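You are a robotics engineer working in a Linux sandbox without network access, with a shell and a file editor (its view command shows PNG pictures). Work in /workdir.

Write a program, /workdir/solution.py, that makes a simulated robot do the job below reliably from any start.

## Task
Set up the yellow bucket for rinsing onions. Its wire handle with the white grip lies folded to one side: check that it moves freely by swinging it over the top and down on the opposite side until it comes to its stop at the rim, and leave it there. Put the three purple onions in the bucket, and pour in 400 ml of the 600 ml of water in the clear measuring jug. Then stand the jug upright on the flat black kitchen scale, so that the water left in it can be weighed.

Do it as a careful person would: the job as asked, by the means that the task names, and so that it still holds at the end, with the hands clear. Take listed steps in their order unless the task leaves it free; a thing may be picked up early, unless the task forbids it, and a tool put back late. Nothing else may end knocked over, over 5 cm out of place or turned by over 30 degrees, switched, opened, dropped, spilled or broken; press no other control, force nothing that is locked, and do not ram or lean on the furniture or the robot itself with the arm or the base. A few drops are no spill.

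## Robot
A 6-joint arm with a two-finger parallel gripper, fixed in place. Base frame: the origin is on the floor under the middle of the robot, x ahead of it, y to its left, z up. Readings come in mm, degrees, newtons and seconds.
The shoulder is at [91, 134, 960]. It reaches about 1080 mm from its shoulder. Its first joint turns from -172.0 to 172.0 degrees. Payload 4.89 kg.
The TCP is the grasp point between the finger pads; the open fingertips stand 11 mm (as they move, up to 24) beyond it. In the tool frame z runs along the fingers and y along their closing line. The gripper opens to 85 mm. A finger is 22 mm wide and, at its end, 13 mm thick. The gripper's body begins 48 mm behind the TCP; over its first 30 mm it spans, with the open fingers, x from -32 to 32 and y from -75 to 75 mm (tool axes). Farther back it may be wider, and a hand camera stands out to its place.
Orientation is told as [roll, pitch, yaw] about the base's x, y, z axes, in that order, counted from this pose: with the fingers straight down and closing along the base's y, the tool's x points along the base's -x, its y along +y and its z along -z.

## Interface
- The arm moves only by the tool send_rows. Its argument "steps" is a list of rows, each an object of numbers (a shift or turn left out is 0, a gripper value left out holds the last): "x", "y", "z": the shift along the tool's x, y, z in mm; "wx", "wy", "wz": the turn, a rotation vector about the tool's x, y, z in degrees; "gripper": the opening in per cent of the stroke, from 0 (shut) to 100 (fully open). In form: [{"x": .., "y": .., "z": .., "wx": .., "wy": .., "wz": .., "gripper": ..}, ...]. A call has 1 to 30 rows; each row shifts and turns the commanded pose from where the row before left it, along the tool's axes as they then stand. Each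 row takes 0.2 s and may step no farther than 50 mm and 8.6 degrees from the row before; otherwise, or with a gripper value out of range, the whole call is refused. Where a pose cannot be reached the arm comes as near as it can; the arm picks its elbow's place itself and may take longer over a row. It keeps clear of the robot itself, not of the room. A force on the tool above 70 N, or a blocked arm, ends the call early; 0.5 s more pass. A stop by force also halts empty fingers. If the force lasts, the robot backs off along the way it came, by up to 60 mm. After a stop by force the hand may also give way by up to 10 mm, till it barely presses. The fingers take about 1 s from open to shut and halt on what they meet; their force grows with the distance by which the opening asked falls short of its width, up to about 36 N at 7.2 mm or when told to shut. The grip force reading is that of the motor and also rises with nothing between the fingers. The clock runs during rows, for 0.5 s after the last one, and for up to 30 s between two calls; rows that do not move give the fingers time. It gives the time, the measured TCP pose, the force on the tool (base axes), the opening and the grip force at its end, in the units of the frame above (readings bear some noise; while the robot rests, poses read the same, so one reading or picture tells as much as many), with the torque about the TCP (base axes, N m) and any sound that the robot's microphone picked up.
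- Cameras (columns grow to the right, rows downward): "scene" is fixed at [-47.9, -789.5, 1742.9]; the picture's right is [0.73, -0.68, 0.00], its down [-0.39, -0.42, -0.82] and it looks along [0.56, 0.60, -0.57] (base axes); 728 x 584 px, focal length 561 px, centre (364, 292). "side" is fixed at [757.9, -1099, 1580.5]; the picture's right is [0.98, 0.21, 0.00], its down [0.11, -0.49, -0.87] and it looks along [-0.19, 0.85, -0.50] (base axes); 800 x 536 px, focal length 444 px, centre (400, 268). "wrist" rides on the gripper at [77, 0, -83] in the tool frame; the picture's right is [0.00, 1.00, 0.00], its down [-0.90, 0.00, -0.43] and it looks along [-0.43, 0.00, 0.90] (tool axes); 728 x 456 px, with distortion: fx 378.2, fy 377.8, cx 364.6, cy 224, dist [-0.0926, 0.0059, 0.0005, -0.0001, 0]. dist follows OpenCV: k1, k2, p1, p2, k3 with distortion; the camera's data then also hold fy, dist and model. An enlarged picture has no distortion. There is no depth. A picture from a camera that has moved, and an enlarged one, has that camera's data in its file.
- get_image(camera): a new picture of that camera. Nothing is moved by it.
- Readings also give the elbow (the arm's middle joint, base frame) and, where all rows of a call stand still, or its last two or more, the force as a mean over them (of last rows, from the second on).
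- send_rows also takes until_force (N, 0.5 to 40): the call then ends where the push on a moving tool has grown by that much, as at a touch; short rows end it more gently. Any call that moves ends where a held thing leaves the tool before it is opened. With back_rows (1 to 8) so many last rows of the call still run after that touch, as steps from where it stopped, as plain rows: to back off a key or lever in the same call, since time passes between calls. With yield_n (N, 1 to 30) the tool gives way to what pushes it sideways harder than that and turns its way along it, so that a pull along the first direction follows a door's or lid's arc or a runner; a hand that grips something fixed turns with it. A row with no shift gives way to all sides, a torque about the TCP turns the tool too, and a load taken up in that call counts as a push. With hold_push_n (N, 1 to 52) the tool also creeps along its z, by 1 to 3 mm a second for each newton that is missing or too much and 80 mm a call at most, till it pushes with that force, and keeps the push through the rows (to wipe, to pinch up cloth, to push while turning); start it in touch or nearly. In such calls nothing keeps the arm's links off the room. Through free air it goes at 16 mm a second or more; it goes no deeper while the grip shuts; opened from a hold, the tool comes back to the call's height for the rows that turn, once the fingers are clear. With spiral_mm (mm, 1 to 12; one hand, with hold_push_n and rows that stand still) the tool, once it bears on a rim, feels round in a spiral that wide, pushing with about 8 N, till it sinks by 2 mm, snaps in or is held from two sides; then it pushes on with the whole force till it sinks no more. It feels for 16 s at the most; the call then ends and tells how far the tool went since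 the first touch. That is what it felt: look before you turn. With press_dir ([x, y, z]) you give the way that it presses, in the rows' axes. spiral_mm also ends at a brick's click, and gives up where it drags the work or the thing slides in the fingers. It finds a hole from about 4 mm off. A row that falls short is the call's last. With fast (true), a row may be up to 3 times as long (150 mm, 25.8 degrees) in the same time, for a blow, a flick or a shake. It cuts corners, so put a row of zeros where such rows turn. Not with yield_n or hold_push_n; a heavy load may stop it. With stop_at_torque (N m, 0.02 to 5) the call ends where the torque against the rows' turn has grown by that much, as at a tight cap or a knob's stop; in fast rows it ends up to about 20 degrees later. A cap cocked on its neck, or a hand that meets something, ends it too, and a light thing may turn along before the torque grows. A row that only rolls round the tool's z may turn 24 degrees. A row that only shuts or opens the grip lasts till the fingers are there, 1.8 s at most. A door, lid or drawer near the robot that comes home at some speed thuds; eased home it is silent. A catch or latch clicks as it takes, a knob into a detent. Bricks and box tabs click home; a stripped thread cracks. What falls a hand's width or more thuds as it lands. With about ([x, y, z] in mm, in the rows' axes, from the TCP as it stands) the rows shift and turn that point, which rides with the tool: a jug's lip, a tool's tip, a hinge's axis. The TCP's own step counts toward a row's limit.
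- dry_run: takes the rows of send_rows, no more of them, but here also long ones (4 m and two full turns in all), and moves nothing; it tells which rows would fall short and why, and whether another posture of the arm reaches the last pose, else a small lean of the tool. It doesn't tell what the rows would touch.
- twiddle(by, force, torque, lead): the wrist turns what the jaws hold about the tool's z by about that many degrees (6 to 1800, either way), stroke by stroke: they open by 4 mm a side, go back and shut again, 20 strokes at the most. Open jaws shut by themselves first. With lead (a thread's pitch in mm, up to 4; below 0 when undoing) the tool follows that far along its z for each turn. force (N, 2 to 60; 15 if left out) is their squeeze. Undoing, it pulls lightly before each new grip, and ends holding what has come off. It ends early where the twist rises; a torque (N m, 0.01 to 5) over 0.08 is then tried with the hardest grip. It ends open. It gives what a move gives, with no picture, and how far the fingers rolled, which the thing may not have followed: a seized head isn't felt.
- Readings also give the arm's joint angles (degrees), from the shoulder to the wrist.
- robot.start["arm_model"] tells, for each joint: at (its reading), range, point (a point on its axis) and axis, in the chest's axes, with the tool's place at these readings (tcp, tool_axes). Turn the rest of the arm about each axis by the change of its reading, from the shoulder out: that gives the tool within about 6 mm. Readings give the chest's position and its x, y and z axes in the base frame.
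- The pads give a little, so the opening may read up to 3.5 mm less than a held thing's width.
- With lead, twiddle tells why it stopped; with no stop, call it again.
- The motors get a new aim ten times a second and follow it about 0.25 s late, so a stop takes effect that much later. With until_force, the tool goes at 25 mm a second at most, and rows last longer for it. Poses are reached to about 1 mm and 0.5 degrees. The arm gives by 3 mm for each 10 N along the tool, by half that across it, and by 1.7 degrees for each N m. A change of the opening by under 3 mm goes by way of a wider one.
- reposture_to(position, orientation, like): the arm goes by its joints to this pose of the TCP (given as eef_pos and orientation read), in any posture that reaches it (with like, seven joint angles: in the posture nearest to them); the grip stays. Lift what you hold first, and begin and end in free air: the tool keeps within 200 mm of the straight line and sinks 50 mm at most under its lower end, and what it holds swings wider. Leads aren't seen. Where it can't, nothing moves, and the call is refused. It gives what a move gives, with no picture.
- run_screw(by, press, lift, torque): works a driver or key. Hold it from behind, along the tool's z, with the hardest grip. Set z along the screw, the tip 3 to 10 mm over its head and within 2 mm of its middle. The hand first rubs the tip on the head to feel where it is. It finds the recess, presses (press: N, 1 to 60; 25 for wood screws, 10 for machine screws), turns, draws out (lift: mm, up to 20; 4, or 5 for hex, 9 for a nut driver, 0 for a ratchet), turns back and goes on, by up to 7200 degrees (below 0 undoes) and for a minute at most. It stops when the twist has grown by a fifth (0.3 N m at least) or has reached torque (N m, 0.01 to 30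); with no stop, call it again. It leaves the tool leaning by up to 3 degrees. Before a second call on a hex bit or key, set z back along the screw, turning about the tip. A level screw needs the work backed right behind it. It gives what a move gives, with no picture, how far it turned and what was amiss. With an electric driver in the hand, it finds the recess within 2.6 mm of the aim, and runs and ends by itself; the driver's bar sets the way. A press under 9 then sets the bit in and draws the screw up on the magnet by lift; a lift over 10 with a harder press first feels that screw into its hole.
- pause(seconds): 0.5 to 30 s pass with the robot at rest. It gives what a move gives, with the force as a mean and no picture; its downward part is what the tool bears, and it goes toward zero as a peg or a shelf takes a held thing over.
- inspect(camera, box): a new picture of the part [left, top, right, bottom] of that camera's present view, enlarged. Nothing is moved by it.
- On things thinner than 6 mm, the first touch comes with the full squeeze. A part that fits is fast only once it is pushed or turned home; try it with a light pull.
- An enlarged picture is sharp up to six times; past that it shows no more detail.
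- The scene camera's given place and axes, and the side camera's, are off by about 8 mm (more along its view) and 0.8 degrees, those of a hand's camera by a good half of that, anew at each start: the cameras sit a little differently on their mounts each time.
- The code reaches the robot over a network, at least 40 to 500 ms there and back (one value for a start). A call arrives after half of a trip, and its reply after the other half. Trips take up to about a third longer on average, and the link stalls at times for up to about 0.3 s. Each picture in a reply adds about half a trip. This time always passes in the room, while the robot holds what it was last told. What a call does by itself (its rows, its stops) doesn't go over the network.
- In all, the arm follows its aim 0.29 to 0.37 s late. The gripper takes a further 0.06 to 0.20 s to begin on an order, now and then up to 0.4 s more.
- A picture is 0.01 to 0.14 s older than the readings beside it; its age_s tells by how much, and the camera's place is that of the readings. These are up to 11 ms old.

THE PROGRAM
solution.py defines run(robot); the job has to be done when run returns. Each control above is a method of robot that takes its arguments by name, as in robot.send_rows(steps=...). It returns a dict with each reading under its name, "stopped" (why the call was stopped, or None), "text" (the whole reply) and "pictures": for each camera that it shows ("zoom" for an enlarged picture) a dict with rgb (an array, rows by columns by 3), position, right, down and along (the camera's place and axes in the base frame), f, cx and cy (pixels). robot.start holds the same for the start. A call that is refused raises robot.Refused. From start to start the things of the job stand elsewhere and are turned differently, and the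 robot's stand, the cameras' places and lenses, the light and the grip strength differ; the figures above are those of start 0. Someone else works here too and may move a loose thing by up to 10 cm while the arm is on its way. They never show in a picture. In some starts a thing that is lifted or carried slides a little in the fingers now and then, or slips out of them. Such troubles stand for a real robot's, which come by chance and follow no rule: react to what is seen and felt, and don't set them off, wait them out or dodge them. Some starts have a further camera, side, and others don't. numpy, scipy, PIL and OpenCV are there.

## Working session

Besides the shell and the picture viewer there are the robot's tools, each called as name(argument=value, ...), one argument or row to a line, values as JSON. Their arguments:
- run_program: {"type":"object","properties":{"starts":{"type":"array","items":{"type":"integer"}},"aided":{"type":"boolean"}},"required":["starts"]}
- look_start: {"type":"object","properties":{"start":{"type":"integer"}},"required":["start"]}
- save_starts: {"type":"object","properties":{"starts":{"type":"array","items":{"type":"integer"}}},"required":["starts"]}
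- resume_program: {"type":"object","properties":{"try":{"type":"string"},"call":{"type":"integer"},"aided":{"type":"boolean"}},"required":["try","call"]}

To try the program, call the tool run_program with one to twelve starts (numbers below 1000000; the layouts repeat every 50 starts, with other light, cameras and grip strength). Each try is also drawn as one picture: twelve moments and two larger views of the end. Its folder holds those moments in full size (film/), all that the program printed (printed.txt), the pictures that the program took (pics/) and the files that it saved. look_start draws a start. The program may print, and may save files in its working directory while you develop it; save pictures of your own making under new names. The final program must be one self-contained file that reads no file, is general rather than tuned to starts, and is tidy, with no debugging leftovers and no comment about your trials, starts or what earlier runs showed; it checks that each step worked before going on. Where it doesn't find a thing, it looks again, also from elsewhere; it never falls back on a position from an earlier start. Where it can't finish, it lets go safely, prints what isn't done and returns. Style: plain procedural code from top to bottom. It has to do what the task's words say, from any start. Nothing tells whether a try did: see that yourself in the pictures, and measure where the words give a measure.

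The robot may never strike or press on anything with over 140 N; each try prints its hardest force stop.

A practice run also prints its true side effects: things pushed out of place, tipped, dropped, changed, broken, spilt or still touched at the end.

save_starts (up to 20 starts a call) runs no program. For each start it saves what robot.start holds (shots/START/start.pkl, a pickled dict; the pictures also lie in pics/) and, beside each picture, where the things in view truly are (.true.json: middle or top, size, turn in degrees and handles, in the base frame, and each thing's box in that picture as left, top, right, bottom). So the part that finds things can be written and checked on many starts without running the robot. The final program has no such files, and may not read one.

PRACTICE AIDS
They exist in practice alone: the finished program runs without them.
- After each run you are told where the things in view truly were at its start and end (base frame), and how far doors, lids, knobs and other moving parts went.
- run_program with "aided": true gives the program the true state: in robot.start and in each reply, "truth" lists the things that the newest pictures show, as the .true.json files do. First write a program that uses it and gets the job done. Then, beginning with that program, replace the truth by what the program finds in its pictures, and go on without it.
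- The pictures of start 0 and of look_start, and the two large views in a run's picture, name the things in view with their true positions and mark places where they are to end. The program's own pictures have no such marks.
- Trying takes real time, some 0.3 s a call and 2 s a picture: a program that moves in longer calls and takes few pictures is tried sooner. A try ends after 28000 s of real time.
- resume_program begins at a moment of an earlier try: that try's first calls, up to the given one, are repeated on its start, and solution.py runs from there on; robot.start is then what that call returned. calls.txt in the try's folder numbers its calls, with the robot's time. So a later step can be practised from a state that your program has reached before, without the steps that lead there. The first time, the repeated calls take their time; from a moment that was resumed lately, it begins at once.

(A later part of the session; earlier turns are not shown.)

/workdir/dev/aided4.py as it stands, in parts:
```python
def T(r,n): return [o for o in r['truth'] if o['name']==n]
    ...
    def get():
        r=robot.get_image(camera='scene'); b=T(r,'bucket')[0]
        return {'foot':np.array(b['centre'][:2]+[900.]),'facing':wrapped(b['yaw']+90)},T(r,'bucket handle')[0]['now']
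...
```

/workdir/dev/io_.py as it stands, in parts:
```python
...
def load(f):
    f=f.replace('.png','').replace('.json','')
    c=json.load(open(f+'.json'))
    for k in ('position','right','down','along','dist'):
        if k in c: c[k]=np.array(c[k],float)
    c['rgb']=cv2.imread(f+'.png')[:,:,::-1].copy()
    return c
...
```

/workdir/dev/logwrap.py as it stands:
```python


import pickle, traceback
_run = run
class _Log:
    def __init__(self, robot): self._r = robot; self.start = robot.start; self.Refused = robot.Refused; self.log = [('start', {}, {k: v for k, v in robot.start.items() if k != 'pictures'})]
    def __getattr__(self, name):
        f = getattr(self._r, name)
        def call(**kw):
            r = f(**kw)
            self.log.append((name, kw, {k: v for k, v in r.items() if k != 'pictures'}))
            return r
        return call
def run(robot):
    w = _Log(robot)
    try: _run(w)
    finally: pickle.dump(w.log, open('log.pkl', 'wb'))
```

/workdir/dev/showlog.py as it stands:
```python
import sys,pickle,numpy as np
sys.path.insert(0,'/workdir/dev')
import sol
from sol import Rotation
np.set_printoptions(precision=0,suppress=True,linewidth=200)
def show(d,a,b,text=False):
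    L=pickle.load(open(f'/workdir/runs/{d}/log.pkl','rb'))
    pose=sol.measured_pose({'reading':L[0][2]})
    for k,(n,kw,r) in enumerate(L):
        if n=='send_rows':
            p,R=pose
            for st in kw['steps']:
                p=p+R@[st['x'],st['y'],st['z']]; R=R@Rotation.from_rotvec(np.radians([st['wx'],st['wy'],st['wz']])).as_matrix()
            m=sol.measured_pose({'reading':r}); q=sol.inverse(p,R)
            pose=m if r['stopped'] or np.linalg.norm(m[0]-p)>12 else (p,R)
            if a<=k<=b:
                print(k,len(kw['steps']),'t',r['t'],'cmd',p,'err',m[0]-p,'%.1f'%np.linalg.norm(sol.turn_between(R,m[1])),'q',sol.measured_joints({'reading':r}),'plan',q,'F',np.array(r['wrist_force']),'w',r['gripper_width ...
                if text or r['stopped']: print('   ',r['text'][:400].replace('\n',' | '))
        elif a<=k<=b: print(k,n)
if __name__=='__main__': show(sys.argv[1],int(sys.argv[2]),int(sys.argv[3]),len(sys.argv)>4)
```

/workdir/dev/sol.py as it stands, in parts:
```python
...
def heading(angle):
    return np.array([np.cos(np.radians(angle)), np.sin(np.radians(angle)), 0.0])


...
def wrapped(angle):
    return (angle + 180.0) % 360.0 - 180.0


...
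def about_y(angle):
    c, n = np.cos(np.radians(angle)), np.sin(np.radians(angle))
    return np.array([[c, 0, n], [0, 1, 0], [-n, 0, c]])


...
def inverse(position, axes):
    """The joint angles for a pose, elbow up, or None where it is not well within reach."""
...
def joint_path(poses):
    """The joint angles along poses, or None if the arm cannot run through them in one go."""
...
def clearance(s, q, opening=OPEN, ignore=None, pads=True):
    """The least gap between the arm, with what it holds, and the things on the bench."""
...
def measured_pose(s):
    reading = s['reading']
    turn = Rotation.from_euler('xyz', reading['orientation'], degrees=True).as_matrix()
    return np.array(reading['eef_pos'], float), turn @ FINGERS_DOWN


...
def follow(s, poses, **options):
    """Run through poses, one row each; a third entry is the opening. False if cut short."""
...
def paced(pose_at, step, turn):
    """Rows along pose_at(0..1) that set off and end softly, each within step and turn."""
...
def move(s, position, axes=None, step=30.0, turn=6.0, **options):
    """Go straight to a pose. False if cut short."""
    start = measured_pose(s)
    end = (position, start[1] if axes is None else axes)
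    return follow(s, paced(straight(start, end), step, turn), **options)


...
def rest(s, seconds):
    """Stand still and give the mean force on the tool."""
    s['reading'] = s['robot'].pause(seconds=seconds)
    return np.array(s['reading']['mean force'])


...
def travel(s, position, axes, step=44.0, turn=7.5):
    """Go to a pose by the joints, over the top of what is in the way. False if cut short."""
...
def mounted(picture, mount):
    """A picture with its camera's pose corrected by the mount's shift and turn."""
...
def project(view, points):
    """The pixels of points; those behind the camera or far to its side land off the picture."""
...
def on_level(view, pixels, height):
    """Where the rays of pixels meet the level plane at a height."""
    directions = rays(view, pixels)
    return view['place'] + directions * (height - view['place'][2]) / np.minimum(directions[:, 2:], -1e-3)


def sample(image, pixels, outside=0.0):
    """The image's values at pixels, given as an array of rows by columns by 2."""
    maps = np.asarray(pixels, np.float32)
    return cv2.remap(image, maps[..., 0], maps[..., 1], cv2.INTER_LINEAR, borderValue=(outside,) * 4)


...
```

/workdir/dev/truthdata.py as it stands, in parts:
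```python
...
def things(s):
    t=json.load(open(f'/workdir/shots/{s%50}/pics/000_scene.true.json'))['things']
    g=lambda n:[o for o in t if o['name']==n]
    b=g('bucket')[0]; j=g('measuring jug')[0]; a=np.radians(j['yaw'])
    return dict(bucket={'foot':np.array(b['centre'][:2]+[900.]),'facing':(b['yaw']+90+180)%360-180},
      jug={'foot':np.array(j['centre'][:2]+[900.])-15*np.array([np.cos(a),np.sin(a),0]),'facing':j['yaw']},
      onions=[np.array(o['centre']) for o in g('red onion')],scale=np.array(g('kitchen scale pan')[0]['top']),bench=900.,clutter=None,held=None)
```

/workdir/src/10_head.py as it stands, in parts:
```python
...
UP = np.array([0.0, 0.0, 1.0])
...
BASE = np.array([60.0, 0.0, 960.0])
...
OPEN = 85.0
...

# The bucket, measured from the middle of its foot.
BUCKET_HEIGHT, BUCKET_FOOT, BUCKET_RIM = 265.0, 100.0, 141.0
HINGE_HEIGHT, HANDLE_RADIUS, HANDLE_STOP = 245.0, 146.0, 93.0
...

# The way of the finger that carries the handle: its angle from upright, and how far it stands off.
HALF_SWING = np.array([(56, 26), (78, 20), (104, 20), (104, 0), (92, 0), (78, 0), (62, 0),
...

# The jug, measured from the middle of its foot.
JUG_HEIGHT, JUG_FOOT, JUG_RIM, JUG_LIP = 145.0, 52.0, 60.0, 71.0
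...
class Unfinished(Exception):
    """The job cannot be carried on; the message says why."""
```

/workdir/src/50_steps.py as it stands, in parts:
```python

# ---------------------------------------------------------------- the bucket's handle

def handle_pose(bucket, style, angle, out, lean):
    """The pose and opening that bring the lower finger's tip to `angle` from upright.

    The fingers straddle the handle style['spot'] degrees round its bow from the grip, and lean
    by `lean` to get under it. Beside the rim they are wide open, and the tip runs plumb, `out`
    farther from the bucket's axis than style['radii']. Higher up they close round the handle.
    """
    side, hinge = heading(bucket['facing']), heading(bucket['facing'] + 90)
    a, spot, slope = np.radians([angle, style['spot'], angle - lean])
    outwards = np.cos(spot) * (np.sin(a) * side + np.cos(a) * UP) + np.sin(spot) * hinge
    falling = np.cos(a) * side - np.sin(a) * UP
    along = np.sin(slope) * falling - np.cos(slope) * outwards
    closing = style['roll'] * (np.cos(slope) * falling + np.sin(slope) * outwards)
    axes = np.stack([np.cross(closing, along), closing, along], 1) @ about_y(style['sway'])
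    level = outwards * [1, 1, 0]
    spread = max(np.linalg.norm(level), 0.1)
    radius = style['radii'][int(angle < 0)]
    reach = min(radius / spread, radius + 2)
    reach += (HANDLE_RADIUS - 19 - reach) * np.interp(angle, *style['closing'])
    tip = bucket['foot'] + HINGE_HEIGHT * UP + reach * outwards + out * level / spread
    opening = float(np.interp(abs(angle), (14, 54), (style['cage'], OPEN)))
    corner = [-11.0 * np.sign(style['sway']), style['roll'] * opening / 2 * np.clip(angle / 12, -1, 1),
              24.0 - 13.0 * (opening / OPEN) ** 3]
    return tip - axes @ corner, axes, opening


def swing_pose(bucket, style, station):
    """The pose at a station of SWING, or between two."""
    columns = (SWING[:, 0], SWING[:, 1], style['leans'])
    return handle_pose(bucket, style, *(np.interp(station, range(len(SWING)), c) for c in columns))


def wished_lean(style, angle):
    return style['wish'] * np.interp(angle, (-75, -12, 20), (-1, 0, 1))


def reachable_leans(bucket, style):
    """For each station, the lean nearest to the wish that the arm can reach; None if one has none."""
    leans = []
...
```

run_program(
  starts=[7],
  aided=true,
)

```text
start 7: the program ran to its end; ended at 286 s after 152 calls; force stops 0; side effects: none; picture: runs/019_start7/film.png
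truly, at the start (base frame, mm): bucket handle middle [680.0, 37.0, 1138.0], turned to -93.0 degrees (shut 93.0, open -93.0); red onion middle [568.0, -21.0, 932.0], turned -1.0 degrees; bucket middle [680.0, 170.0, 1032.0], turned -180.0 degrees; red onion middle [712.0, -23.0, 931.0], turned 126.0 degrees; red onion middle [850.0, -150.0, 926.0], turned -76.0 degrees; measuring jug middle [624.0, -269.0, 972.0], turned 87.0 degrees; kitchen scale pan top [662.0, -550.0, 918.0], turned -90.0 degrees
truly, at the end (base frame, mm): bucket handle middle [687.0, 312.0, 1138.0], turned to 93.0 degrees (shut 93.0, open -93.0); red onion middle [568.0, -21.0, 932.0], turned -1.0 degrees; bucket middle [680.0, 180.0, 1032.0], turned 177.0 degrees; red onion middle [712.0, -23.0, 931.0], turned 126.0 degrees; red onion middle [850.0, -150.0, 926.0], turned -76.0 degrees; measuring jug middle [624.0, -269.0, 972.0], turned 87.0 degrees; kitchen scale pan top [662.0, -550.0, 918.0], turned -90.0 degrees; scrubbing brush middle [874.0, -17.0, 942.0], turned -90.0 degrees; hand brush middle [909.0, 250.0, 939.0], turned -90.0 degrees; lid middle [1044.0, 270.0, 1160.0], turned -90.0 degrees; spray bottle trigger middle [1054.0, -133.0, 1125.0], turned to -0.0 degrees (shut 0.0, open 20.0)
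truly, parts that move: bucket handle turns from 93 (shut) to -93 (open) degrees: -93 at the start, -93 to 93 on the way, 93 at the end; left packing bench drawer slides from 0 (shut) to 415 (open) mm: 0 at the start, 0 to 0 on the way, 0 at the end; spray bottle trigger turns from 0 (shut) to 20 (open) degrees: -0 at the start, -0 to -0 on the way, -0 at the end
wire 0 -30 12 3 4,2,0 h-61.6 | 6,2,-1 h-30.9 | 6,2,-1 h-10.8
wire -3 -30 12 3 4,2,-1 h-62.8 | 5,2,-1 h-31.3 | 5,2,-1 h-11.7
wire30 -3 -30 12 80 -1,1,0 h-12.0 | -1,1,0 h-3.5 | -1,1,0 h64.7
wire48 -3 -48 12 4 -1,-5,-1 h93.0 | -1,-5,-1 h93.0 | -1,-5,-1 h93.0
grip 0 0 0 0 0,0,0 h93.0 | 0,0,0 h93.0 | 0,0,0 h93.0
gripLate 0 0 0 0 0,0,0 h93.0 | 0,0,0 h93.0 | 0,0,0 h93.0
grip44 -3 0 0 0 0,0,0 h93.0 | 0,0,0 h93.0 | 0,0,0 h93.0
grip -3 0 0 0 0,0,0 h93.0 | 0,0,0 h93.0 | 0,0,0 h93.0
```

```bash
cd /workdir; cat src/*.py > dev/sol.py; python3 dev/showlog.py 018_start41 18 26 | cut -c1-330; python3 - <<'E'
p='/workdir/src/10_head.py'; t=open(p).read()
a=t.index('# The way of the finger'); b=t.index('# The jug, measured')
t=t[:a]+'''# The way of the fingertip that carries the handle's wire: its angle from upright, its distance
# from the middle of the hinge, the fingers' opening, and the lean that they should have.
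SWING = np.array([(52, 160, 85, 36), (76, 157, 85, 44), (104, 157, 85, 44), (104, 137, 85, 44),
                  (90, 134, 85, 44), (76, 136, 85, 44), (56, 137, 85, 44), (36, 137, 56, 44),
                  (20, 131, 30, 44), (6, 127, 18, 25), (-12, 127, 18, 0), (-38, 127, 18, -18),
                  (-56, 133, 56, -31), (-76, 143, 85, -44), (-90, 141, 85, -44), (-102, 143, 85, -44),
                  (-102, 158, 85, -44), (-76, 160, 85, -44), (-52, 162, 85, -36)], float)
BESIDE, UNDER, LIFTED, OVER, DOWN, CLEAR = 2, 3, 6, 11, 15, 18

'''+t[b:]
open(p,'w').write(t)
open('/workdir/src/50_steps.py','w').write('''

# ---------------------------------------------------------------- the bucket's handle

def handle_pose(bucket, style, angle, reach, opening, lean):
    """The pose and opening that bring the lower finger's tip to a point of SWING.

    The fingers straddle the wire style['spot'] degrees round its bow from the grip, where the
    bucket's spout is not in the way, and the hand may sway along the wire to stay within reach.
    """
    side, hinge = heading(bucket['facing']), heading(bucket['facing'] + 90)
    a, spot, slope = np.radians([angle, style['spot'], angle - lean])
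    outwards = np.cos(spot) * (np.sin(a) * side + np.cos(a) * UP) + np.sin(spot) * hinge
    falling = np.cos(a) * side - np.sin(a) * UP
    along = np.sin(slope) * falling - np.cos(slope) * outwards
    closing = style['roll'] * (np.cos(slope) * falling + np.sin(slope) * outwards)
    axes = np.stack([np.cross(closing, along), closing, along], 1) @ about_y(style['sway'])
    tip = [-11.0 * np.sign(style['sway']), style['roll'] * opening / 2 * np.clip(angle / 12, -1, 1),
           24.0 - 13.0 * (opening / OPEN) ** 3]
    return bucket['foot'] + HINGE_HEIGHT * UP + reach * outwards - axes @ tip, axes, opening


def swing_pose(bucket, style, station):
    """The pose at a row of SWING, or between two, with the leans that the arm can reach."""
    columns = (*SWING.T[:3], style['leans'])
    return handle_pose(bucket, style, *(np.interp(station, range(len(SWING)), c) for c in columns))


def reachable_leans(bucket, style):
    """For each row of SWING, the nearest lean that the arm can reach; None if one has none."""
    leans = []
    for station, (angle, reach, opening, wish) in enumerate(SWING):
        leeway = 12 if UNDER <= station <= LIFTED + 1 else 44
        for change in sorted(range(-leeway, leeway + 1, 4), key=abs):
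            if inverse(*handle_pose(bucket, style, angle, reach + 4, opening, wish + change)[:2]) is not None:
                leans.append(wish + change)
                break
        else:
            return None
    return np.array(leans)


def plan_swing(s):
    """Where to take the wire and how to hold the hand.

    A finger that leans too little, or is too near the hinge, pushes the light bucket away.
    """
    bucket, styles = s['bucket'], []
    for spot, side, roll, sway in itertools.product((30, 38, 46, 54), (1, -1), (1, -1), range(-48, 49, 12)):
        style = {'spot': side * spot, 'roll': roll, 'sway': sway, 'leans': None}
        style['leans'] = reachable_leans(bucket, style)
        if style['leans'] is not None:
            miss = np.abs(style['leans'] - SWING[:, 3])
            styles.append((0.002 * spot ** 2.5 + miss[UNDER:OVER].max() + miss.mean() + 0.2 * abs(sway), style))
    for _, style in sorted(styles, key=lambda entry: entry[0]):
        poses = [swing_pose(bucket, style, station) for station in np.arange(0, CLEAR + 0.1, 0.5)]
        path = joint_path(poses)
        if path is not None and min(clearance(s, q, pose[2], pads=False) for q, pose in zip(path, poses)) > 3:
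            return style
    raise Unfinished("the bucket's handle is out of reach")


def swing_along(s, style, first, last, step, **options):
    """Go from one row of SWING to another. False if cut short."""
    def pose_at(share):
        return swing_pose(s['bucket'], style, first + share * (last - first))
    return (move(s, *pose_at(0)[:2], step=step, **options)
            and follow(s, paced(pose_at, step, 4.0), **options))
''')
E
cat src/*.py > dev/sol.py; cat > dev/planswing.py <<'E'
import sys,time; sys.path.insert(0,'/workdir/dev')
import numpy as np,sol,truthdata
for st in range(50):
    s=truthdata.things(st); t=time.time()
    try: style=sol.plan_swing(s)
    except sol.Unfinished as e: print(st,e); continue
    q=sol.inverse(*sol.swing_pose(s['bucket'],style,0)[:2]); q2=sol.inverse(*sol.swing_pose(s['bucket'],style,18)[:2])
    miss=(style['leans']-sol.SWING[:,3]).astype(int)
    if abs(style['spot'])>30 or abs(style['sway'])>12 or np.abs(miss).max()>8: print(st,s['bucket']['foot'][:2],round(s['bucket']['facing']),style['spot'],style['sway'],' '.join(map(str,miss)),'|',round(sol.clearance(s,q)),round(sol.clearance(s,q2)),'%.1fs'%(time.time()-t))
E
python3 dev/planswing.py
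```

```text
18 get_image
19 3 t 50.9 cmd [ 658.   55. 1278.] err [-0.  0. -0.] 0.3 q [-25.  24.  47.  35.  46.  44.] plan [-25.  24.  47.  35.  46.  44.] F [0. 0. 0.] w 17.7 None
20 13 t 54.3 cmd [ 735.   82. 1237.] err [-4. -1.  0.] 1.1 q [-18.  52.   3.  18.  53.  82.] plan None F [-0. -0.  0.] w 85.4 None
21 3 t 55.7 cmd [ 739.   83. 1237.] err [-6.  0. -0.] 1.1 q [-17.  51.   4.  19.  53.  84.] plan None F [ 0. -1. -0.] w 85.4 None
22 21 t 56.6 cmd [ 762.   93. 1151.] err [-28. -10.  85.] 21.6 q [-17.  51.   4.  19.  53.  84.] plan None F [ 0.  1. -2.] w 85.4 None
23 pause
24 get_image
25 25 t 63.6 cmd [ 755.   92. 1151.] err [ 0. -1.  1.] 0.3 q [-12.  52.  13.  34.  65. 105.] plan [-12.  52.  12.  33.  66. 104.] F [ 0. -0. -1.] w 85.4 None
26 7 t 65.8 cmd [ 771.   85. 1148.] err [0. 0. 0.] 0.3 q [-12.  57.   2.  31.  66. 104.] plan None F [-0.  1. -0.] w 85.4 None
0 [619. 173.] 0 -38 12 -4 -8 -4 0 0 0 -4 -12 -12 0 0 0 0 0 0 0 0 0 0 | 51 51 3.1s
4 [529. 240.] -14 -30 -12 0 0 0 0 0 0 0 0 0 0 0 0 0 8 0 0 0 12 4 | 53 55 1.8s
5 [512. 217.] -1 -30 12 0 0 0 0 0 0 0 0 0 0 0 0 0 12 12 12 16 16 4 | 58 59 1.5s
8 [603.  66.] 1 -46 12 0 0 0 0 0 0 0 -12 -16 0 0 0 0 0 0 0 0 0 0 | 42 43 2.4s
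12 [582. 268.] 27 54 -12 0 -4 0 0 0 0 -4 -12 -20 -8 0 0 0 0 0 0 0 0 0 | 32 33 1.9s
14 [621. 208.] 0 -38 12 -4 -4 -4 0 0 0 -4 -8 -12 0 0 0 0 0 0 0 0 0 0 | 51 51 2.2s
27 [578. 135.] -4 -38 12 0 0 0 0 0 0 0 0 0 0 0 0 0 0 0 0 0 0 0 | 50 51 1.7s
29 [531. 158.] -104 -30 24 0 0 0 0 0 0 0 0 0 0 0 0 0 0 0 0 0 0 0 | 56 57 1.4s
30 [596. 278.] -174 30 -12 0 0 0 0 0 0 0 0 0 0 0 0 0 12 8 8 12 16 12 | 58 60 3.1s
31 [654. 195.] 4 -54 24 0 0 0 0 0 0 0 0 -12 0 0 0 0 0 0 0 0 0 0 | 33 34 2.0s
36 [580. 280.] 22 -54 24 0 0 0 0 0 0 0 -8 -16 -4 0 0 0 0 0 0 0 0 0 | 33 34 2.8s
37 [578. 181.] 25 38 -12 -4 -4 0 0 0 0 -4 -12 -12 0 0 0 0 0 0 0 0 0 0 | 51 51 3.8s
38 [644. 151.] -175 38 12 0 0 0 0 0 0 0 0 0 0 0 0 4 16 12 12 16 20 16 | 50 54 6.9s
41 [639. 126.] -175 38 12 0 0 0 0 0 0 0 0 0 0 0 0 4 16 12 12 12 20 16 | 50 54 5.6s
43 [537. 278.] 15 -30 12 -8 -8 -4 0 0 -4 -8 -12 -12 0 0 0 0 0 0 0 0 0 0 | 59 59 2.9s
44 the bucket's handle is out of reach
46 [669. 274.] 0 -54 24 0 0 0 0 0 0 0 0 -4 0 0 0 0 0 0 0 0 0 0 | 33 34 3.5s
47 [624. 268.] -173 38 -12 0 0 0 0 0 0 0 0 0 0 0 0 0 12 8 8 12 16 8 | 50 52 5.6s
48 [600. 117.] -179 30 -12 0 0 0 0 0 0 0 0 0 0 0 0 0 8 8 4 8 12 12 | 58 60 5.6s
49 [596. 184.] 0 -30 12 -4 -8 -4 0 0 -4 -8 -12 -12 0 0 0 0 0 0 0 0 0 0 | 58 59 4.7s
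```

```bash
cd /workdir; python3 - <<'E'
p='/workdir/src/10_head.py'; t=open(p).read()
t=t.replace("(56, 137, 85, 44), (36, 137, 56, 44),","(56, 137, 85, 44), (36, 137, 56, 38),").replace("(20, 131, 30, 44), (6, 127, 18, 25)","(20, 135, 30, 30), (4, 127, 18, 16)")
open(p,'w').write(t)
p='/workdir/src/50_steps.py'; t=open(p).read()
t=t.replace("leeway = 12 if UNDER <= station <= LIFTED + 1 else 44","leeway = 16 if UNDER <= station <= LIFTED else 44")
t=t.replace("0.002 * spot ** 2.5 + miss[UNDER:OVER].max() + miss.mean() + 0.2 * abs(sway)","spot ** 3 / 3500 + miss[UNDER:OVER].mean() + miss.mean() + 0.15 * abs(sway)")
open(p,'w').write(t)
E
cat src/*.py > dev/sol.py; python3 dev/planswing.py
cat > dev/aided3.py <<'E'
def T(r,n): return [o for o in r['truth'] if o['name']==n]
def run(robot):
    r=robot.start
    s={'robot':robot,'reading':r,'held':None,'clutter':None,'mount':np.zeros(6),'bench':900.}
    s['lens']=mounted(r['pictures']['wrist'],s['mount']); s['lens']['axes']=measured_pose(s)[1].T@s['lens']['axes']
    r=robot.get_image(camera='scene'); j=T(r,'measuring jug')[0]
    s['jug']={'foot':np.array(j['centre'][:2]+[900.])-15*heading(j['yaw']),'facing':j['yaw']}
    s['onions']=[np.array(o['centre']) for o in T(r,'red onion')]
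    out=[]; rng=np.random.default_rng(); E=rng.uniform(-2.5,2.5,3); last={}
    def update(r,tag):
        b=T(r,'bucket')[0]; old=dict(last)
        last.update({'foot':np.array(b['centre'][:2]+[900.]),'facing':wrapped(b['yaw']+90)})
        s['bucket']={'foot':last['foot']+E,'facing':last['facing']+E[0]}
        if old:
            d=last['foot']-old['foot']; h=T(r,'bucket handle')
            out.append(f"{tag}: {d@heading(old['facing']):.0f},{d@heading(old['facing']+90):.0f},{wrapped(last['facing']-old['facing']):.0f} h{h[0]['now'] if h else None}")
            return np.linalg.norm(d)
    def check(tag): rest(s,.5); return update(robot.get_image(camera='wrist'),tag)
    update(r,'')
    for _ in range(3):
        style=plan_swing(s)
        travel(s,*swing_pose(s['bucket'],style,0)[:2])
        if check('entry')>4: continue
        ok=[swing_along(s,style,0,BESIDE,10,until_force=4)]
        if check('low')<4: break
        move(s,measured_pose(s)[0]+60*UP)
    ok+=[swing_along(s,style,BESIDE,UNDER,4),swing_along(s,style,UNDER,LIFTED,5)]
    ok+=[swing_along(s,style,LIFTED,OVER,8)]
    check('over')
    l=reachable_leans(s['bucket'],style)
    if l is not None: style['leans'][OVER+1:]=l[OVER+1:]
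    ok+=[swing_along(s,style,OVER,DOWN,6,until_force=4)]
    check('down')
    ok+=[swing_along(s,style,DOWN,CLEAR,8)]
    check('end')
    print(E.round(1),style['spot'],style['sway'],l is not None,all(ok) or ok,' | '.join(out[1:]))
E
cat src/*.py dev/aided3.py dev/logwrap.py > solution.py
```

```text
0 [619. 173.] 0 -38 12 -4 -8 -4 0 0 0 -4 -4 0 0 0 0 0 0 0 0 0 0 0 | 51 51 3.6s
4 [529. 240.] -14 -30 -12 0 0 0 0 0 0 0 0 0 0 0 0 0 8 0 0 0 12 4 | 53 55 2.3s
5 [512. 217.] -1 -30 12 0 0 0 0 0 0 0 0 0 0 0 0 0 12 12 12 16 16 4 | 58 59 3.2s
8 [603.  66.] 1 -38 12 -8 -8 -4 0 0 -4 -8 -8 -4 0 0 0 0 0 0 0 0 0 0 | 51 51 3.6s
12 [582. 268.] 27 54 -12 0 -4 0 0 0 0 -4 -8 -8 0 0 0 0 0 0 0 0 0 0 | 32 33 4.9s
14 [621. 208.] 0 -38 12 -4 -4 -4 0 0 0 -4 -4 0 0 0 0 0 0 0 0 0 0 0 | 51 51 2.8s
30 [596. 278.] -174 30 -12 0 0 0 0 0 0 0 0 0 0 0 0 0 12 8 8 12 16 12 | 58 60 5.6s
31 [654. 195.] 4 -54 12 0 0 0 0 0 0 0 -4 0 0 0 0 0 0 0 0 0 0 0 | 32 33 3.8s
36 [580. 280.] 22 -54 24 0 0 0 0 0 0 0 0 0 0 0 0 0 0 0 0 0 0 0 | 33 34 5.3s
37 [578. 181.] 25 30 -12 -8 -12 -4 0 -4 -8 -12 -8 -4 0 0 0 0 0 0 0 0 0 0 | 59 59 3.3s
38 [644. 151.] -175 38 12 0 0 0 0 0 0 0 0 0 0 0 0 4 16 12 12 16 20 16 | 50 54 6.8s
41 [639. 126.] -175 38 12 0 0 0 0 0 0 0 0 0 0 0 0 4 16 12 12 12 20 16 | 50 54 5.6s
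44 [651. 253.] 19 -54 24 -4 -4 0 0 0 0 -8 -12 -16 -8 -4 0 0 0 0 0 0 0 0 | 33 34 3.1s
46 [669. 274.] 0 -54 12 0 0 0 0 0 0 0 0 0 0 0 0 0 0 0 0 0 0 0 | 32 33 4.5s
47 [624. 268.] -173 38 -12 0 0 0 0 0 0 0 0 0 0 0 0 0 12 8 8 12 16 8 | 50 52 6.5s
48 [600. 117.] -179 30 -12 0 0 0 0 0 0 0 0 0 0 0 0 0 8 8 4 8 12 12 | 58 60 4.5s
```

run_program(
  starts=[44,12,0,41,7,31],
  aided=true,
)

```text
start 44: the program ran to its end; ended at 56 s after 24 calls; force stops 0; side effects: none; picture: runs/020_start44/film.png
truly, at the start (base frame, mm): bucket handle middle [776.0, 297.0, 1138.0], turned to -93.0 degrees (shut 93.0, open -93.0); red onion middle [573.0, -120.0, 932.0], turned -125.0 degrees; bucket middle [651.0, 253.0, 1032.0], turned -71.0 degrees; red onion middle [780.0, -232.0, 931.0], turned -167.0 degrees; red onion middle [878.0, -334.0, 926.0], turned -7.0 degrees; measuring jug middle [548.0, -285.0, 972.0], turned 88.0 degrees; kitchen scale pan top [662.0, -550.0, 918.0], turned -90.0 degrees
truly, at the end (base frame, mm): bucket handle middle [516.0, 220.0, 1138.0], turned to 93.0 degrees (shut 93.0, open -93.0); red onion middle [573.0, -120.0, 932.0], turned -125.0 degrees; bucket middle [644.0, 255.0, 1032.0], turned -75.0 degrees; red onion middle [780.0, -232.0, 931.0], turned -167.0 degrees; red onion middle [878.0, -334.0, 926.0], turned -7.0 degrees; measuring jug middle [548.0, -285.0, 972.0], turned 88.0 degrees; kitchen scale pan top [662.0, -550.0, 918.0], turned -90.0 degrees; hand brush middle [909.0, 250.0, 939.0], turned -90.0 degrees; scrubbing brush middle [874.0, -17.0, 942.0], turned -90.0 degrees
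truly, parts that move: bucket handle turns from 93 (shut) to -93 (open) degrees: -93 at the start, -93 to 93 on the way, 93 at the end; spray bottle trigger turns from 0 (shut) to 20 (open) degrees: -0 at the start, -0 to -0 on the way, -0 at the end; left packing bench drawer slides from 0 (shut) to 415 (open) mm: 0 at the start, 0 to 0 on the way, 0 at the end
[-1.1  1.5 -0.2] -54 24 True True low: 0,0,0 h-93.0 | over: -10,1,-5 h19.7 | down: 4,3,1 h93.0 | end: 0,0,0 h93.0

start 12: the program ran to its end; ended at 49 s after 24 calls; force stops 0; side effects: none; picture: runs/020_start12/film.png
truly, at the start (base frame, mm): bucket handle middle [700.0, 329.0, 1138.0], turned to -93.0 degrees (shut 93.0, open -93.0); red onion middle [488.0, -59.0, 932.0], turned -180.0 degrees; bucket middle [582.0, 268.0, 1032.0], turned -63.0 degrees; red onion middle [768.0, -261.0, 931.0], turned 163.0 degrees; red onion middle [803.0, -147.0, 926.0], turned 162.0 degrees; measuring jug middle [558.0, -240.0, 972.0], turned -11.0 degrees; kitchen scale pan top [562.0, -550.0, 918.0], turned -90.0 degrees
truly, at the end (base frame, mm): bucket handle middle [466.0, 198.0, 1138.0], turned to 93.0 degrees (shut 93.0, open -93.0); red onion middle [488.0, -59.0, 932.0], turned -180.0 degrees; bucket middle [581.0, 263.0, 1032.0], turned -60.0 degrees; red onion middle [768.0, -261.0, 931.0], turned 163.0 degrees; red onion middle [803.0, -147.0, 926.0], turned 162.0 degrees; measuring jug middle [558.0, -240.0, 972.0], turned -11.0 degrees; kitchen scale pan top [562.0, -550.0, 918.0], turned -90.0 degrees
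truly, parts that move: bucket handle turns from 93 (shut) to -93 (open) degrees: -93 at the start, -93 to 93 on the way, 93 at the end
[ 1.7 -0.9 -1.8] 54 -12 True True low: 0,0,0 h-93.0 | over: -6,-1,4 h24.1 | down: 3,-3,-1 h93.0 | end: 0,0,0 h93.0

start 0: the program ran to its end; ended at 62 s after 24 calls; force stops 0; side effects: none; picture: runs/020_start0/film.png
truly, at the start (base frame, mm): bucket handle middle [752.0, 172.0, 1138.0], turned to -93.0 degrees (shut 93.0, open -93.0); red onion middle [769.0, -133.0, 932.0], turned -38.0 degrees; bucket middle [619.0, 173.0, 1032.0], turned -90.0 degrees; red onion middle [775.0, -32.0, 931.0], turned 8.0 degrees; red onion middle [851.0, -309.0, 926.0], turned 114.0 degrees; measuring jug middle [583.0, -273.0, 972.0], turned 48.0 degrees; kitchen scale pan top [662.0, -600.0, 918.0], turned -90.0 degrees
truly, at the end (base frame, mm): bucket handle middle [487.0, 177.0, 1138.0], turned to 93.0 degrees (shut 93.0, open -93.0); red onion middle [769.0, -133.0, 932.0], turned -38.0 degrees; bucket middle [619.0, 176.0, 1032.0], turned -90.0 degrees; red onion middle [775.0, -32.0, 931.0], turned 8.0 degrees; red onion middle [851.0, -309.0, 926.0], turned 114.0 degrees; measuring jug middle [583.0, -273.0, 972.0], turned 48.0 degrees; kitchen scale pan top [662.0, -600.0, 918.0], turned -90.0 degrees
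truly, parts that move: bucket handle turns from 93 (shut) to -93 (open) degrees: -93 at the start, -93 to 93 on the way, 93 at the end; left packing bench drawer slides from 0 (shut) to 415 (open) mm: 0 at the start, 0 to 0 on the way, 0 at the end; spray bottle trigger turns from 0 (shut) to 20 (open) degrees: -0 at the start, -0 to -0 on the way, -0 at the end
[ 0.9 -1.6  1.8] -38 12 True True low: 0,0,0 h-93.0 | over: -4,2,-1 h29.5 | down: 4,1,1 h93.0 | end: 0,0,0 h93.0

start 41: the program ran to its end; ended at 55 s after 24 calls; force stops 0; side effects: none; picture: runs/020_start41/film.png
truly, at the start (base frame, mm): bucket handle middle [507.0, 115.0, 1138.0], turned to -93.0 degrees (shut 93.0, open -93.0); red onion middle [572.0, -129.0, 932.0], turned -55.0 degrees; bucket middle [639.0, 126.0, 1032.0], turned 95.0 degrees; red onion middle [702.0, -106.0, 931.0], turned -58.0 degrees; red onion middle [801.0, -295.0, 926.0], turned 12.0 degrees; measuring jug middle [647.0, -335.0, 972.0], turned 51.0 degrees; kitchen scale pan top [662.0, -550.0, 918.0], turned -90.0 degrees
truly, at the end (base frame, mm): bucket handle middle [771.0, 142.0, 1138.0], turned to 93.0 degrees (shut 93.0, open -93.0); red onion middle [572.0, -129.0, 932.0], turned -55.0 degrees; bucket middle [639.0, 131.0, 1032.0], turned 95.0 degrees; red onion middle [702.0, -106.0, 931.0], turned -58.0 degrees; red onion middle [801.0, -295.0, 926.0], turned 12.0 degrees; measuring jug middle [647.0, -335.0, 972.0], turned 51.0 degrees; kitchen scale pan top [662.0, -550.0, 918.0], turned -90.0 degrees; scrubbing brush middle [874.0, -17.0, 942.0], turned -90.0 degrees; hand brush middle [909.0, 250.0, 939.0], turned -90.0 degrees; lid middle [1044.0, 270.0, 1160.0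], turned -90.0 degrees; spray bottle trigger middle [1054.0, -133.0, 1125.0], turned to -0.0 degrees (shut 0.0, open 20.0)
truly, parts that move: bucket handle turns from 93 (shut) to -93 (open) degrees: -93 at the start, -93 to 93 on the way, 93 at the end; left packing bench drawer slides from 0 (shut) to 415 (open) mm: 0 at the start, 0 to 0 on the way, 0 at the end; spray bottle trigger turns from 0 (shut) to 20 (open) degrees: -0 at the start, -0 to -0 on the way, -0 at the end
[-0.8 -1.  -2.3] 30 -12 True [True, True, True, True, False, True] low: 0,0,0 h-93.0 | over: -5,-1,1 h30.9 | down: 5,-5,-1 h93.0 | end: 0,0,0 h93.0

start 7: the program ran to its end; ended at 52 s after 24 calls; force stops 0; side effects: none; picture: runs/020_start7/film.png
truly, at the start (base frame, mm): bucket handle middle [680.0, 37.0, 1138.0], turned to -93.0 degrees (shut 93.0, open -93.0); red onion middle [568.0, -21.0, 932.0], turned -1.0 degrees; bucket middle [680.0, 170.0, 1032.0], turned -180.0 degrees; red onion middle [712.0, -23.0, 931.0], turned 126.0 degrees; red onion middle [850.0, -150.0, 926.0], turned -76.0 degrees; measuring jug middle [624.0, -269.0, 972.0], turned 87.0 degrees; kitchen scale pan top [662.0, -550.0, 918.0], turned -90.0 degrees
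truly, at the end (base frame, mm): bucket handle middle [686.0, 305.0, 1138.0], turned to 93.0 degrees (shut 93.0, open -93.0); red onion middle [568.0, -21.0, 932.0], turned -1.0 degrees; bucket middle [684.0, 173.0, 1032.0], turned 179.0 degrees; red onion middle [712.0, -23.0, 931.0], turned 126.0 degrees; red onion middle [850.0, -150.0, 926.0], turned -76.0 degrees; measuring jug middle [624.0, -269.0, 972.0], turned 87.0 degrees; kitchen scale pan top [662.0, -550.0, 918.0], turned -90.0 degrees; hand brush middle [909.0, 250.0, 939.0], turned -90.0 degrees; lid middle [1044.0, 270.0, 1160.0], turned -90.0 degrees
truly, parts that move: bucket handle turns from 93 (shut) to -93 (open) degrees: -93 at the start, -93 to 93 on the way, 93 at the end; left packing bench drawer slides from 0 (shut) to 415 (open) mm: 0 at the start, 0 to 0 on the way, 0 at the end
[-0.9  0.5 -2.3] -30 -12 True True low: 0,0,0 h-93.0 | over: -5,2,-1 h33.4 | down: 2,2,0 h93.0 | end: 0,0,0 h93.0

start 31: the program ran to its end; ended at 52 s after 24 calls; force stops 0; side effects: none; picture: runs/020_start31/film.png
truly, at the start (base frame, mm): bucket handle middle [786.0, 205.0, 1138.0], turned to -93.0 degrees (shut 93.0, open -93.0); red onion middle [554.0, -113.0, 932.0], turned 147.0 degrees; bucket middle [654.0, 195.0, 1032.0], turned -86.0 degrees; red onion middle [825.0, -246.0, 931.0], turned 8.0 degrees; red onion middle [931.0, -99.0, 926.0], turned -152.0 degrees; measuring jug middle [579.0, -301.0, 972.0], turned -171.0 degrees; kitchen scale pan top [612.0, -600.0, 918.0], turned -90.0 degrees
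truly, at the end (base frame, mm): bucket handle middle [519.0, 194.0, 1138.0], turned to 93.0 degrees (shut 93.0, open -93.0); red onion middle [554.0, -113.0, 932.0], turned 147.0 degrees; bucket middle [652.0, 201.0, 1032.0], turned -87.0 degrees; red onion middle [825.0, -246.0, 931.0], turned 8.0 degrees; red onion middle [931.0, -99.0, 926.0], turned -152.0 degrees; measuring jug middle [579.0, -301.0, 972.0], turned -171.0 degrees; kitchen scale pan top [612.0, -600.0, 918.0], turned -90.0 degrees; hand brush middle [859.0, 200.0, 939.0], turned -90.0 degrees; scrubbing brush middle [824.0, -67.0, 942.0], turned -90.0 degrees; lid middle [994.0, 220.0, 1160.0], turned -90.0 degrees
truly, parts that move: bucket handle turns from 93 (shut) to -93 (open) degrees: -93 at the start, -93 to 93 on the way, 93 at the end; spray bottle trigger turns from 0 (shut) to 20 (open) degrees: -0 at the start, -0 to -0 on the way, -0 at the end; left packing bench drawer slides from 0 (shut) to 415 (open) mm: 0 at the start, 0 to 0 on the way, 0 at the end
[1.  0.5 2. ] -54 12 True True low: 0,0,0 h-93.0 | over: -7,2,-2 h21.2 | down: 5,4,1 h93.0 | end: 0,0,0 h93.0
```

```bash
cd /workdir; python3 - <<'E'
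import sys; sys.path.insert(0,'/workdir/dev')
import numpy as np,cv2,sol,io_,truthdata,glob
np.set_printoptions(precision=2,suppress=True,linewidth=200)
for d in sorted(glob.glob('runs/013_*')+glob.glob('runs/010_*')+glob.glob('runs/005_*')):
    st=int(d.split('start')[1]); T=truthdata.things(st)
    fs=sorted(glob.glob(d+'/pics/*wrist.png'))[1:6]
    row=[]
    for f in fs[:4]:
        v=sol.mounted(io_.load(f),np.zeros(6))
        X,Y=np.meshgrid(np.arange(540,800,4),np.arange(-420,0,4)); P=np.dstack([X,Y,X*0+900.])
        im=sol.sample(v['rgb'],sol.project(v,P)).reshape(-1,3); row.append(np.median(im[im.sum(1)>150],0).astype(int))
    v=sol.mounted(io_.load(fs[1]),np.zeros(6))
    o=sol.sample(cv2.blur(v['rgb'],(7,7)),sol.project(v,np.array(T['onions'])[None]+[0,8,10]))[0]
    b=sol.sample(cv2.blur(v['rgb'],(7,7)),sol.project(v,T['bucket']['foot'][None,None]+[[0,-110,100]]))[0,0]
    j=sol.sample(cv2.blur(v['rgb'],(15,15)),sol.project(v,T['jug']['foot'][None,None]+[[0,0,70]]))[0,0]
    sc=sol.sample(cv2.blur(v['rgb'],(7,7)),sol.project(v,T['scale'][None,None]))[0,0]
    print(d[5:],*row,'on',*o,'b',b,'j',j,'s',sc)
E
cat shots/0/pics/000_scene.true.json | python3 -c "
import json,sys
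for o in json.load(sys.stdin)['things']: print(o['name'],o.get('centre',o.get('top')),o.get('size'))"
```

```text
005_start7 [191 167 127] [195 172 133] [219 194 152] [207 182 142] on [178 128 128] [150  93  98] [150  75  85] b [0 0 0] j [153 143 118] s [51 51 52]
010_start44 [185 166 134] [188 169 138] [181 164 135] [195 178 148] on [139  71  87] [129  69  82] [132  77  83] b [173 142  64] j [149 144 126] s [61 61 62]
013_start0 [169 152 127] [184 166 139] [170 153 128] [166 151 129] on [139  70  90] [127  77  83] [139  81  93] b [177 148  70] j [146 140 125] s [51 53 57]
013_start12 [180 150 113] [192 160 121] [168 141 109] [179 151 117] on [127  60  68] [123  63  68] [137  65  74] b [182 140  57] j [154 137 111] s [56 52 52]
013_start38 [201 184 152] [192 176 146] [196 180 150] [196 181 153] on [142  72  87] [147  75  90] [132  67  83] b [183 157  72] j [153 148 129] s [64 65 67]
013_start41 [158 145 119] [169 155 128] [176 159 127] [164 152 127] on [142  83 101] [134  75  85] [145  95 110] b [164 140  69] j [134 132 116] s [49 51 52]
013_start44 [185 166 134] [187 169 138] [181 164 134] [195 177 148] on [139  70  87] [129  72  84] [133  78  84] b [173 141  63] j [149 144 125] s [61 61 62]
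013_start46 [212 181 137] [192 164 123] [208 179 137] [242 210 163] on [139  67  77] [154 100  90] [133  67  73] b [183 145  58] j [155 140 113] s [61 57 55]
bucket handle [752.0, 172.0, 1138.0] None
red onion [769.0, -133.0, 932.0] [64.0, 66.0, 64.0]
bucket [619.0, 173.0, 1032.0] [280.0, 276.0, 265.0]
red onion [775.0, -32.0, 931.0] [58.0, 59.0, 62.0]
red onion [851.0, -309.0, 926.0] [60.0, 56.0, 52.0]
measuring jug [583.0, -273.0, 972.0] [173.0, 120.0, 145.0]
kitchen scale pan [662.0, -600.0, 918.0] [146.0, 140.0]
```

```bash
cd /workdir; cat > src/35_bench.py <<'E'


# ---------------------------------------------------------------- the bench

def level_grid(middle, half, step, height):
    """Points of a level square, as an array of rows (along y) by columns (along x) by 3."""
    x, y = np.meshgrid(*(np.arange(m - h, m + h + 1e-6, step) for m, h in zip(middle[:2], half)))
    return np.dstack([x, y, np.full(x.shape, height)])


def tints(rgb, wood):
    """How much redder, and how much yellower, than the bench's wood each pixel is."""
    logs = np.log(np.asarray(rgb, np.float32) + 4) - np.log(wood + 4).astype(np.float32)
    return logs[..., 0] - logs[..., 1], logs[..., 1] - logs[..., 2]


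def is_wood(rgb, wood):
    red, yellow = tints(rgb, wood)
    return (red > -0.045) & (red < 0.16) & (yellow > -0.06) & (yellow < 0.2) & (rgb[..., 1] > 0.45 * wood[1])


def wood_colour(views):
    """The commonest bright, warm colour; it is the white balance for all that follows."""
    pixels = np.vstack([view['rgb'][:280:4, ::4].reshape(-1, 3) for view in views]).astype(float) + 1
    warmth = np.log(pixels[:, 0] / pixels[:, 2])
    return np.median(pixels[(pixels[:, 1] > 110) & (warmth > 0.12) & (warmth < 0.7)], axis=0)


def grain(view, points, wood):
    """The wood's grain as the view shows it at points of a grid, and where wood is shown."""
    rgb = sample(view['rgb'], project(view, points))
    shade = np.log(rgb.sum(axis=2, dtype=np.float32) + 10)
    shown = is_wood(cv2.blur(rgb, (5, 5)), wood).astype(np.uint8)
    shown = cv2.morphologyEx(shown, cv2.MORPH_CLOSE, np.ones((13, 13)))
    return cv2.GaussianBlur(shade, (0, 0), 1.2) - cv2.GaussianBlur(shade, (0, 0), 6), shown


def peak_offset(before, top, after):
    return 0.5 * (before - after) / (before + after - 2 * top - 1e-9)


def grain_matches(views, wood, height, reach):
    """Rows (view, other view, pixel, other pixel) for patches of grain that two views share."""
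    points, half = level_grid(BENCH_MIDDLE, BENCH_HALF, 1.0, height), 16
    grains = [grain(view, points, wood) for view in views]
    edge, matches = half + reach + 1, []
    for i, j in itertools.combinations(range(len(views)), 2):
        shared = cv2.erode(grains[i][1] & grains[j][1], np.ones((45, 45)))
        shared[:edge] = shared[-edge:] = shared[:, :edge] = shared[:, -edge:] = 0
        corners = cv2.goodFeaturesToTrack(grains[i][0], 60, 0.005, 22, mask=shared, blockSize=11)
        for u, v in [] if corners is None else corners[:, 0].astype(int):
            patch = grains[i][0][v - half:v + half + 1, u - half:u + half + 1]
            area = grains[j][0][v - edge + 1:v + edge, u - edge + 1:u + edge]
            scores = cv2.matchTemplate(area, patch, cv2.TM_CCOEFF_NORMED)
            _, top, _, (a, b) = cv2.minMaxLoc(scores)
            if top > 0.75 and 0 < a < 2 * reach and 0 < b < 2 * reach:
                shift = [a - reach + peak_offset(*scores[b, a - 1:a + 2]),
                         b - reach + peak_offset(*scores[b - 1:b + 2, a]), 0]
                matches.append([i, j, *project(views[i], points[v, u]), *project(views[j], points[v, u] + shift)])
    return np.array(matches).reshape(-1, 6)


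def calibrate(s, views):
    """Find the bench's height and how the camera sits on its mount. False if too little is seen."""
    s['wood'] = wood_colour(views)
    pictures = [view['raw'] for view in views]
    guess = np.append(np.zeros(6), BASE[2] - 60)

    def misses(values, matches):
        ends = np.zeros((2, len(matches), 3))
        for number, picture in enumerate(pictures):
            view = mounted(picture, values[:6])
            for end in (0, 1):
                rows = matches[:, end] == number
                ends[end, rows] = on_level(view, matches[rows, 2 + 2 * end:4 + 2 * end], values[6])
        return np.append((ends[0] - ends[1])[:, :2], (values - guess) / [5, 5, 5, 0.5, 0.5, 0.5, 20])

    values = guess
    for reach in (30, 6):
        matches = grain_matches([mounted(p, values[:6]) for p in pictures], s['wood'], values[6], reach)
        if len(matches) < 25:
            return False
        for spread in (5, 0.5):
            values = least_squares(misses, values, loss='cauchy', f_scale=spread, args=(matches,)).x
    s['mount'], s['bench'] = values[:6], values[6]
    return np.median(np.abs(misses(values, matches))) < 0.8
E
python3 - <<'E'
p='/workdir/src/10_head.py'; t=open(p).read()
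t=t.replace('''# The bucket, measured''','''# The part of the bench that the arm can work on.
BENCH_MIDDLE, BENCH_HALF = np.array([730.0, -150.0]), np.array([360.0, 560.0])

# The bucket, measured''')
open(p,'w').write(t)
E
cat src/*.py > dev/sol.py; cat > dev/calib_all.py <<'E'
import sys,time,pickle,os; sys.path.insert(0,'/workdir/dev')
import numpy as np,cv2,sol,io_,truthdata,glob
np.set_printoptions(precision=2,suppress=True,linewidth=200)
def state(d,force=False):
    f=d+'/cal.pkl'
    if os.path.exists(f) and not force: return pickle.load(open(f,'rb'))
    fs=sorted(glob.glob(d+'/pics/*wrist.png'))[1:6]
    s={}; t=time.time(); ok=sol.calibrate(s,[sol.mounted(io_.load(f),np.zeros(6)) for f in fs])
    print(d[5:],ok,s.get('mount'),s.get('bench'),s['wood'],'%.1f'%(time.time()-t))
    pickle.dump(s,open(f,'wb')); return s
if __name__=='__main__':
    for p in sys.argv[1:]:
        for d in sorted(glob.glob(f'runs/{p}*')): state(d,True)
E
python3 dev/calib_all.py 013 010 005
```

```text
013_start0 True [-5.77  0.16  0.26  0.35  0.01 -0.14] 898.3233186709247 [171. 155. 130.] 4.6
013_start12 True [ 3.35  2.02  7.74 -0.37  0.14  0.32] 898.3992183465303 [177. 148. 113.] 4.3
013_start38 True [ 7.09  2.48  0.58  0.27 -0.16 -0.34] 897.9035600548614 [196. 180. 150.] 3.8
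013_start41 True [-2.4  -2.23  0.32  0.37 -0.35  0.1 ] 898.3293432397165 [166. 152. 125.] 3.6
013_start44 True [ 0.14  2.15 10.52 -0.25  0.28 -0.19] 898.5503925747046 [186. 168. 136.] 3.7
013_start46 True [ 1.75 -0.99 -4.54 -0.13 -0.21  0.08] 898.1441254353999 [213. 183. 139.] 3.9
010_start44 True [ 0.01  1.86 10.35 -0.28  0.3  -0.16] 898.897839578254 [186. 168. 136.] 3.6
005_start7 True [ 4.05  1.46  1.37  0.05 -0.7  -0.16] 898.3956783748873 [202. 177. 138.] 3.9
```

```bash
cd /workdir; cat > dev/rimfit.py <<'E'
import sys; sys.path.insert(0,'/workdir/dev'); sys.path.insert(0,'/workdir')
import numpy as np,cv2,sol,io_,truthdata,glob,mont,calib_all
ims=[]
for st in (44,0,38,12):
    d=f'runs/013_start{st}'; s=calib_all.state(d); b=truthdata.things(st)['bucket']
    for f in sorted(glob.glob(d+'/pics/*wrist.png'))[6:9]:
        v=sol.mounted(io_.load(f),s['mount'])
        A,R=np.meshgrid(np.arange(-180,180,0.25),np.arange(165,120,-0.5))
        P=b['foot']+np.dstack([R*np.cos(np.radians(A+b['facing'])),R*np.sin(np.radians(A+b['facing'])),0*R+263])
        im=sol.sample(v['rgb'],sol.project(v,P))[:,:,::-1].copy()
        for r in (130,140,150): im[int((165-r)*2),::6]=(255,0,0)
        im[:6,::120]=(0,0,255)
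        ims.append(im)
cv2.imwrite('m.png',np.vstack(ims))
E
python3 dev/rimfit.py
```

```text
(no output)
```

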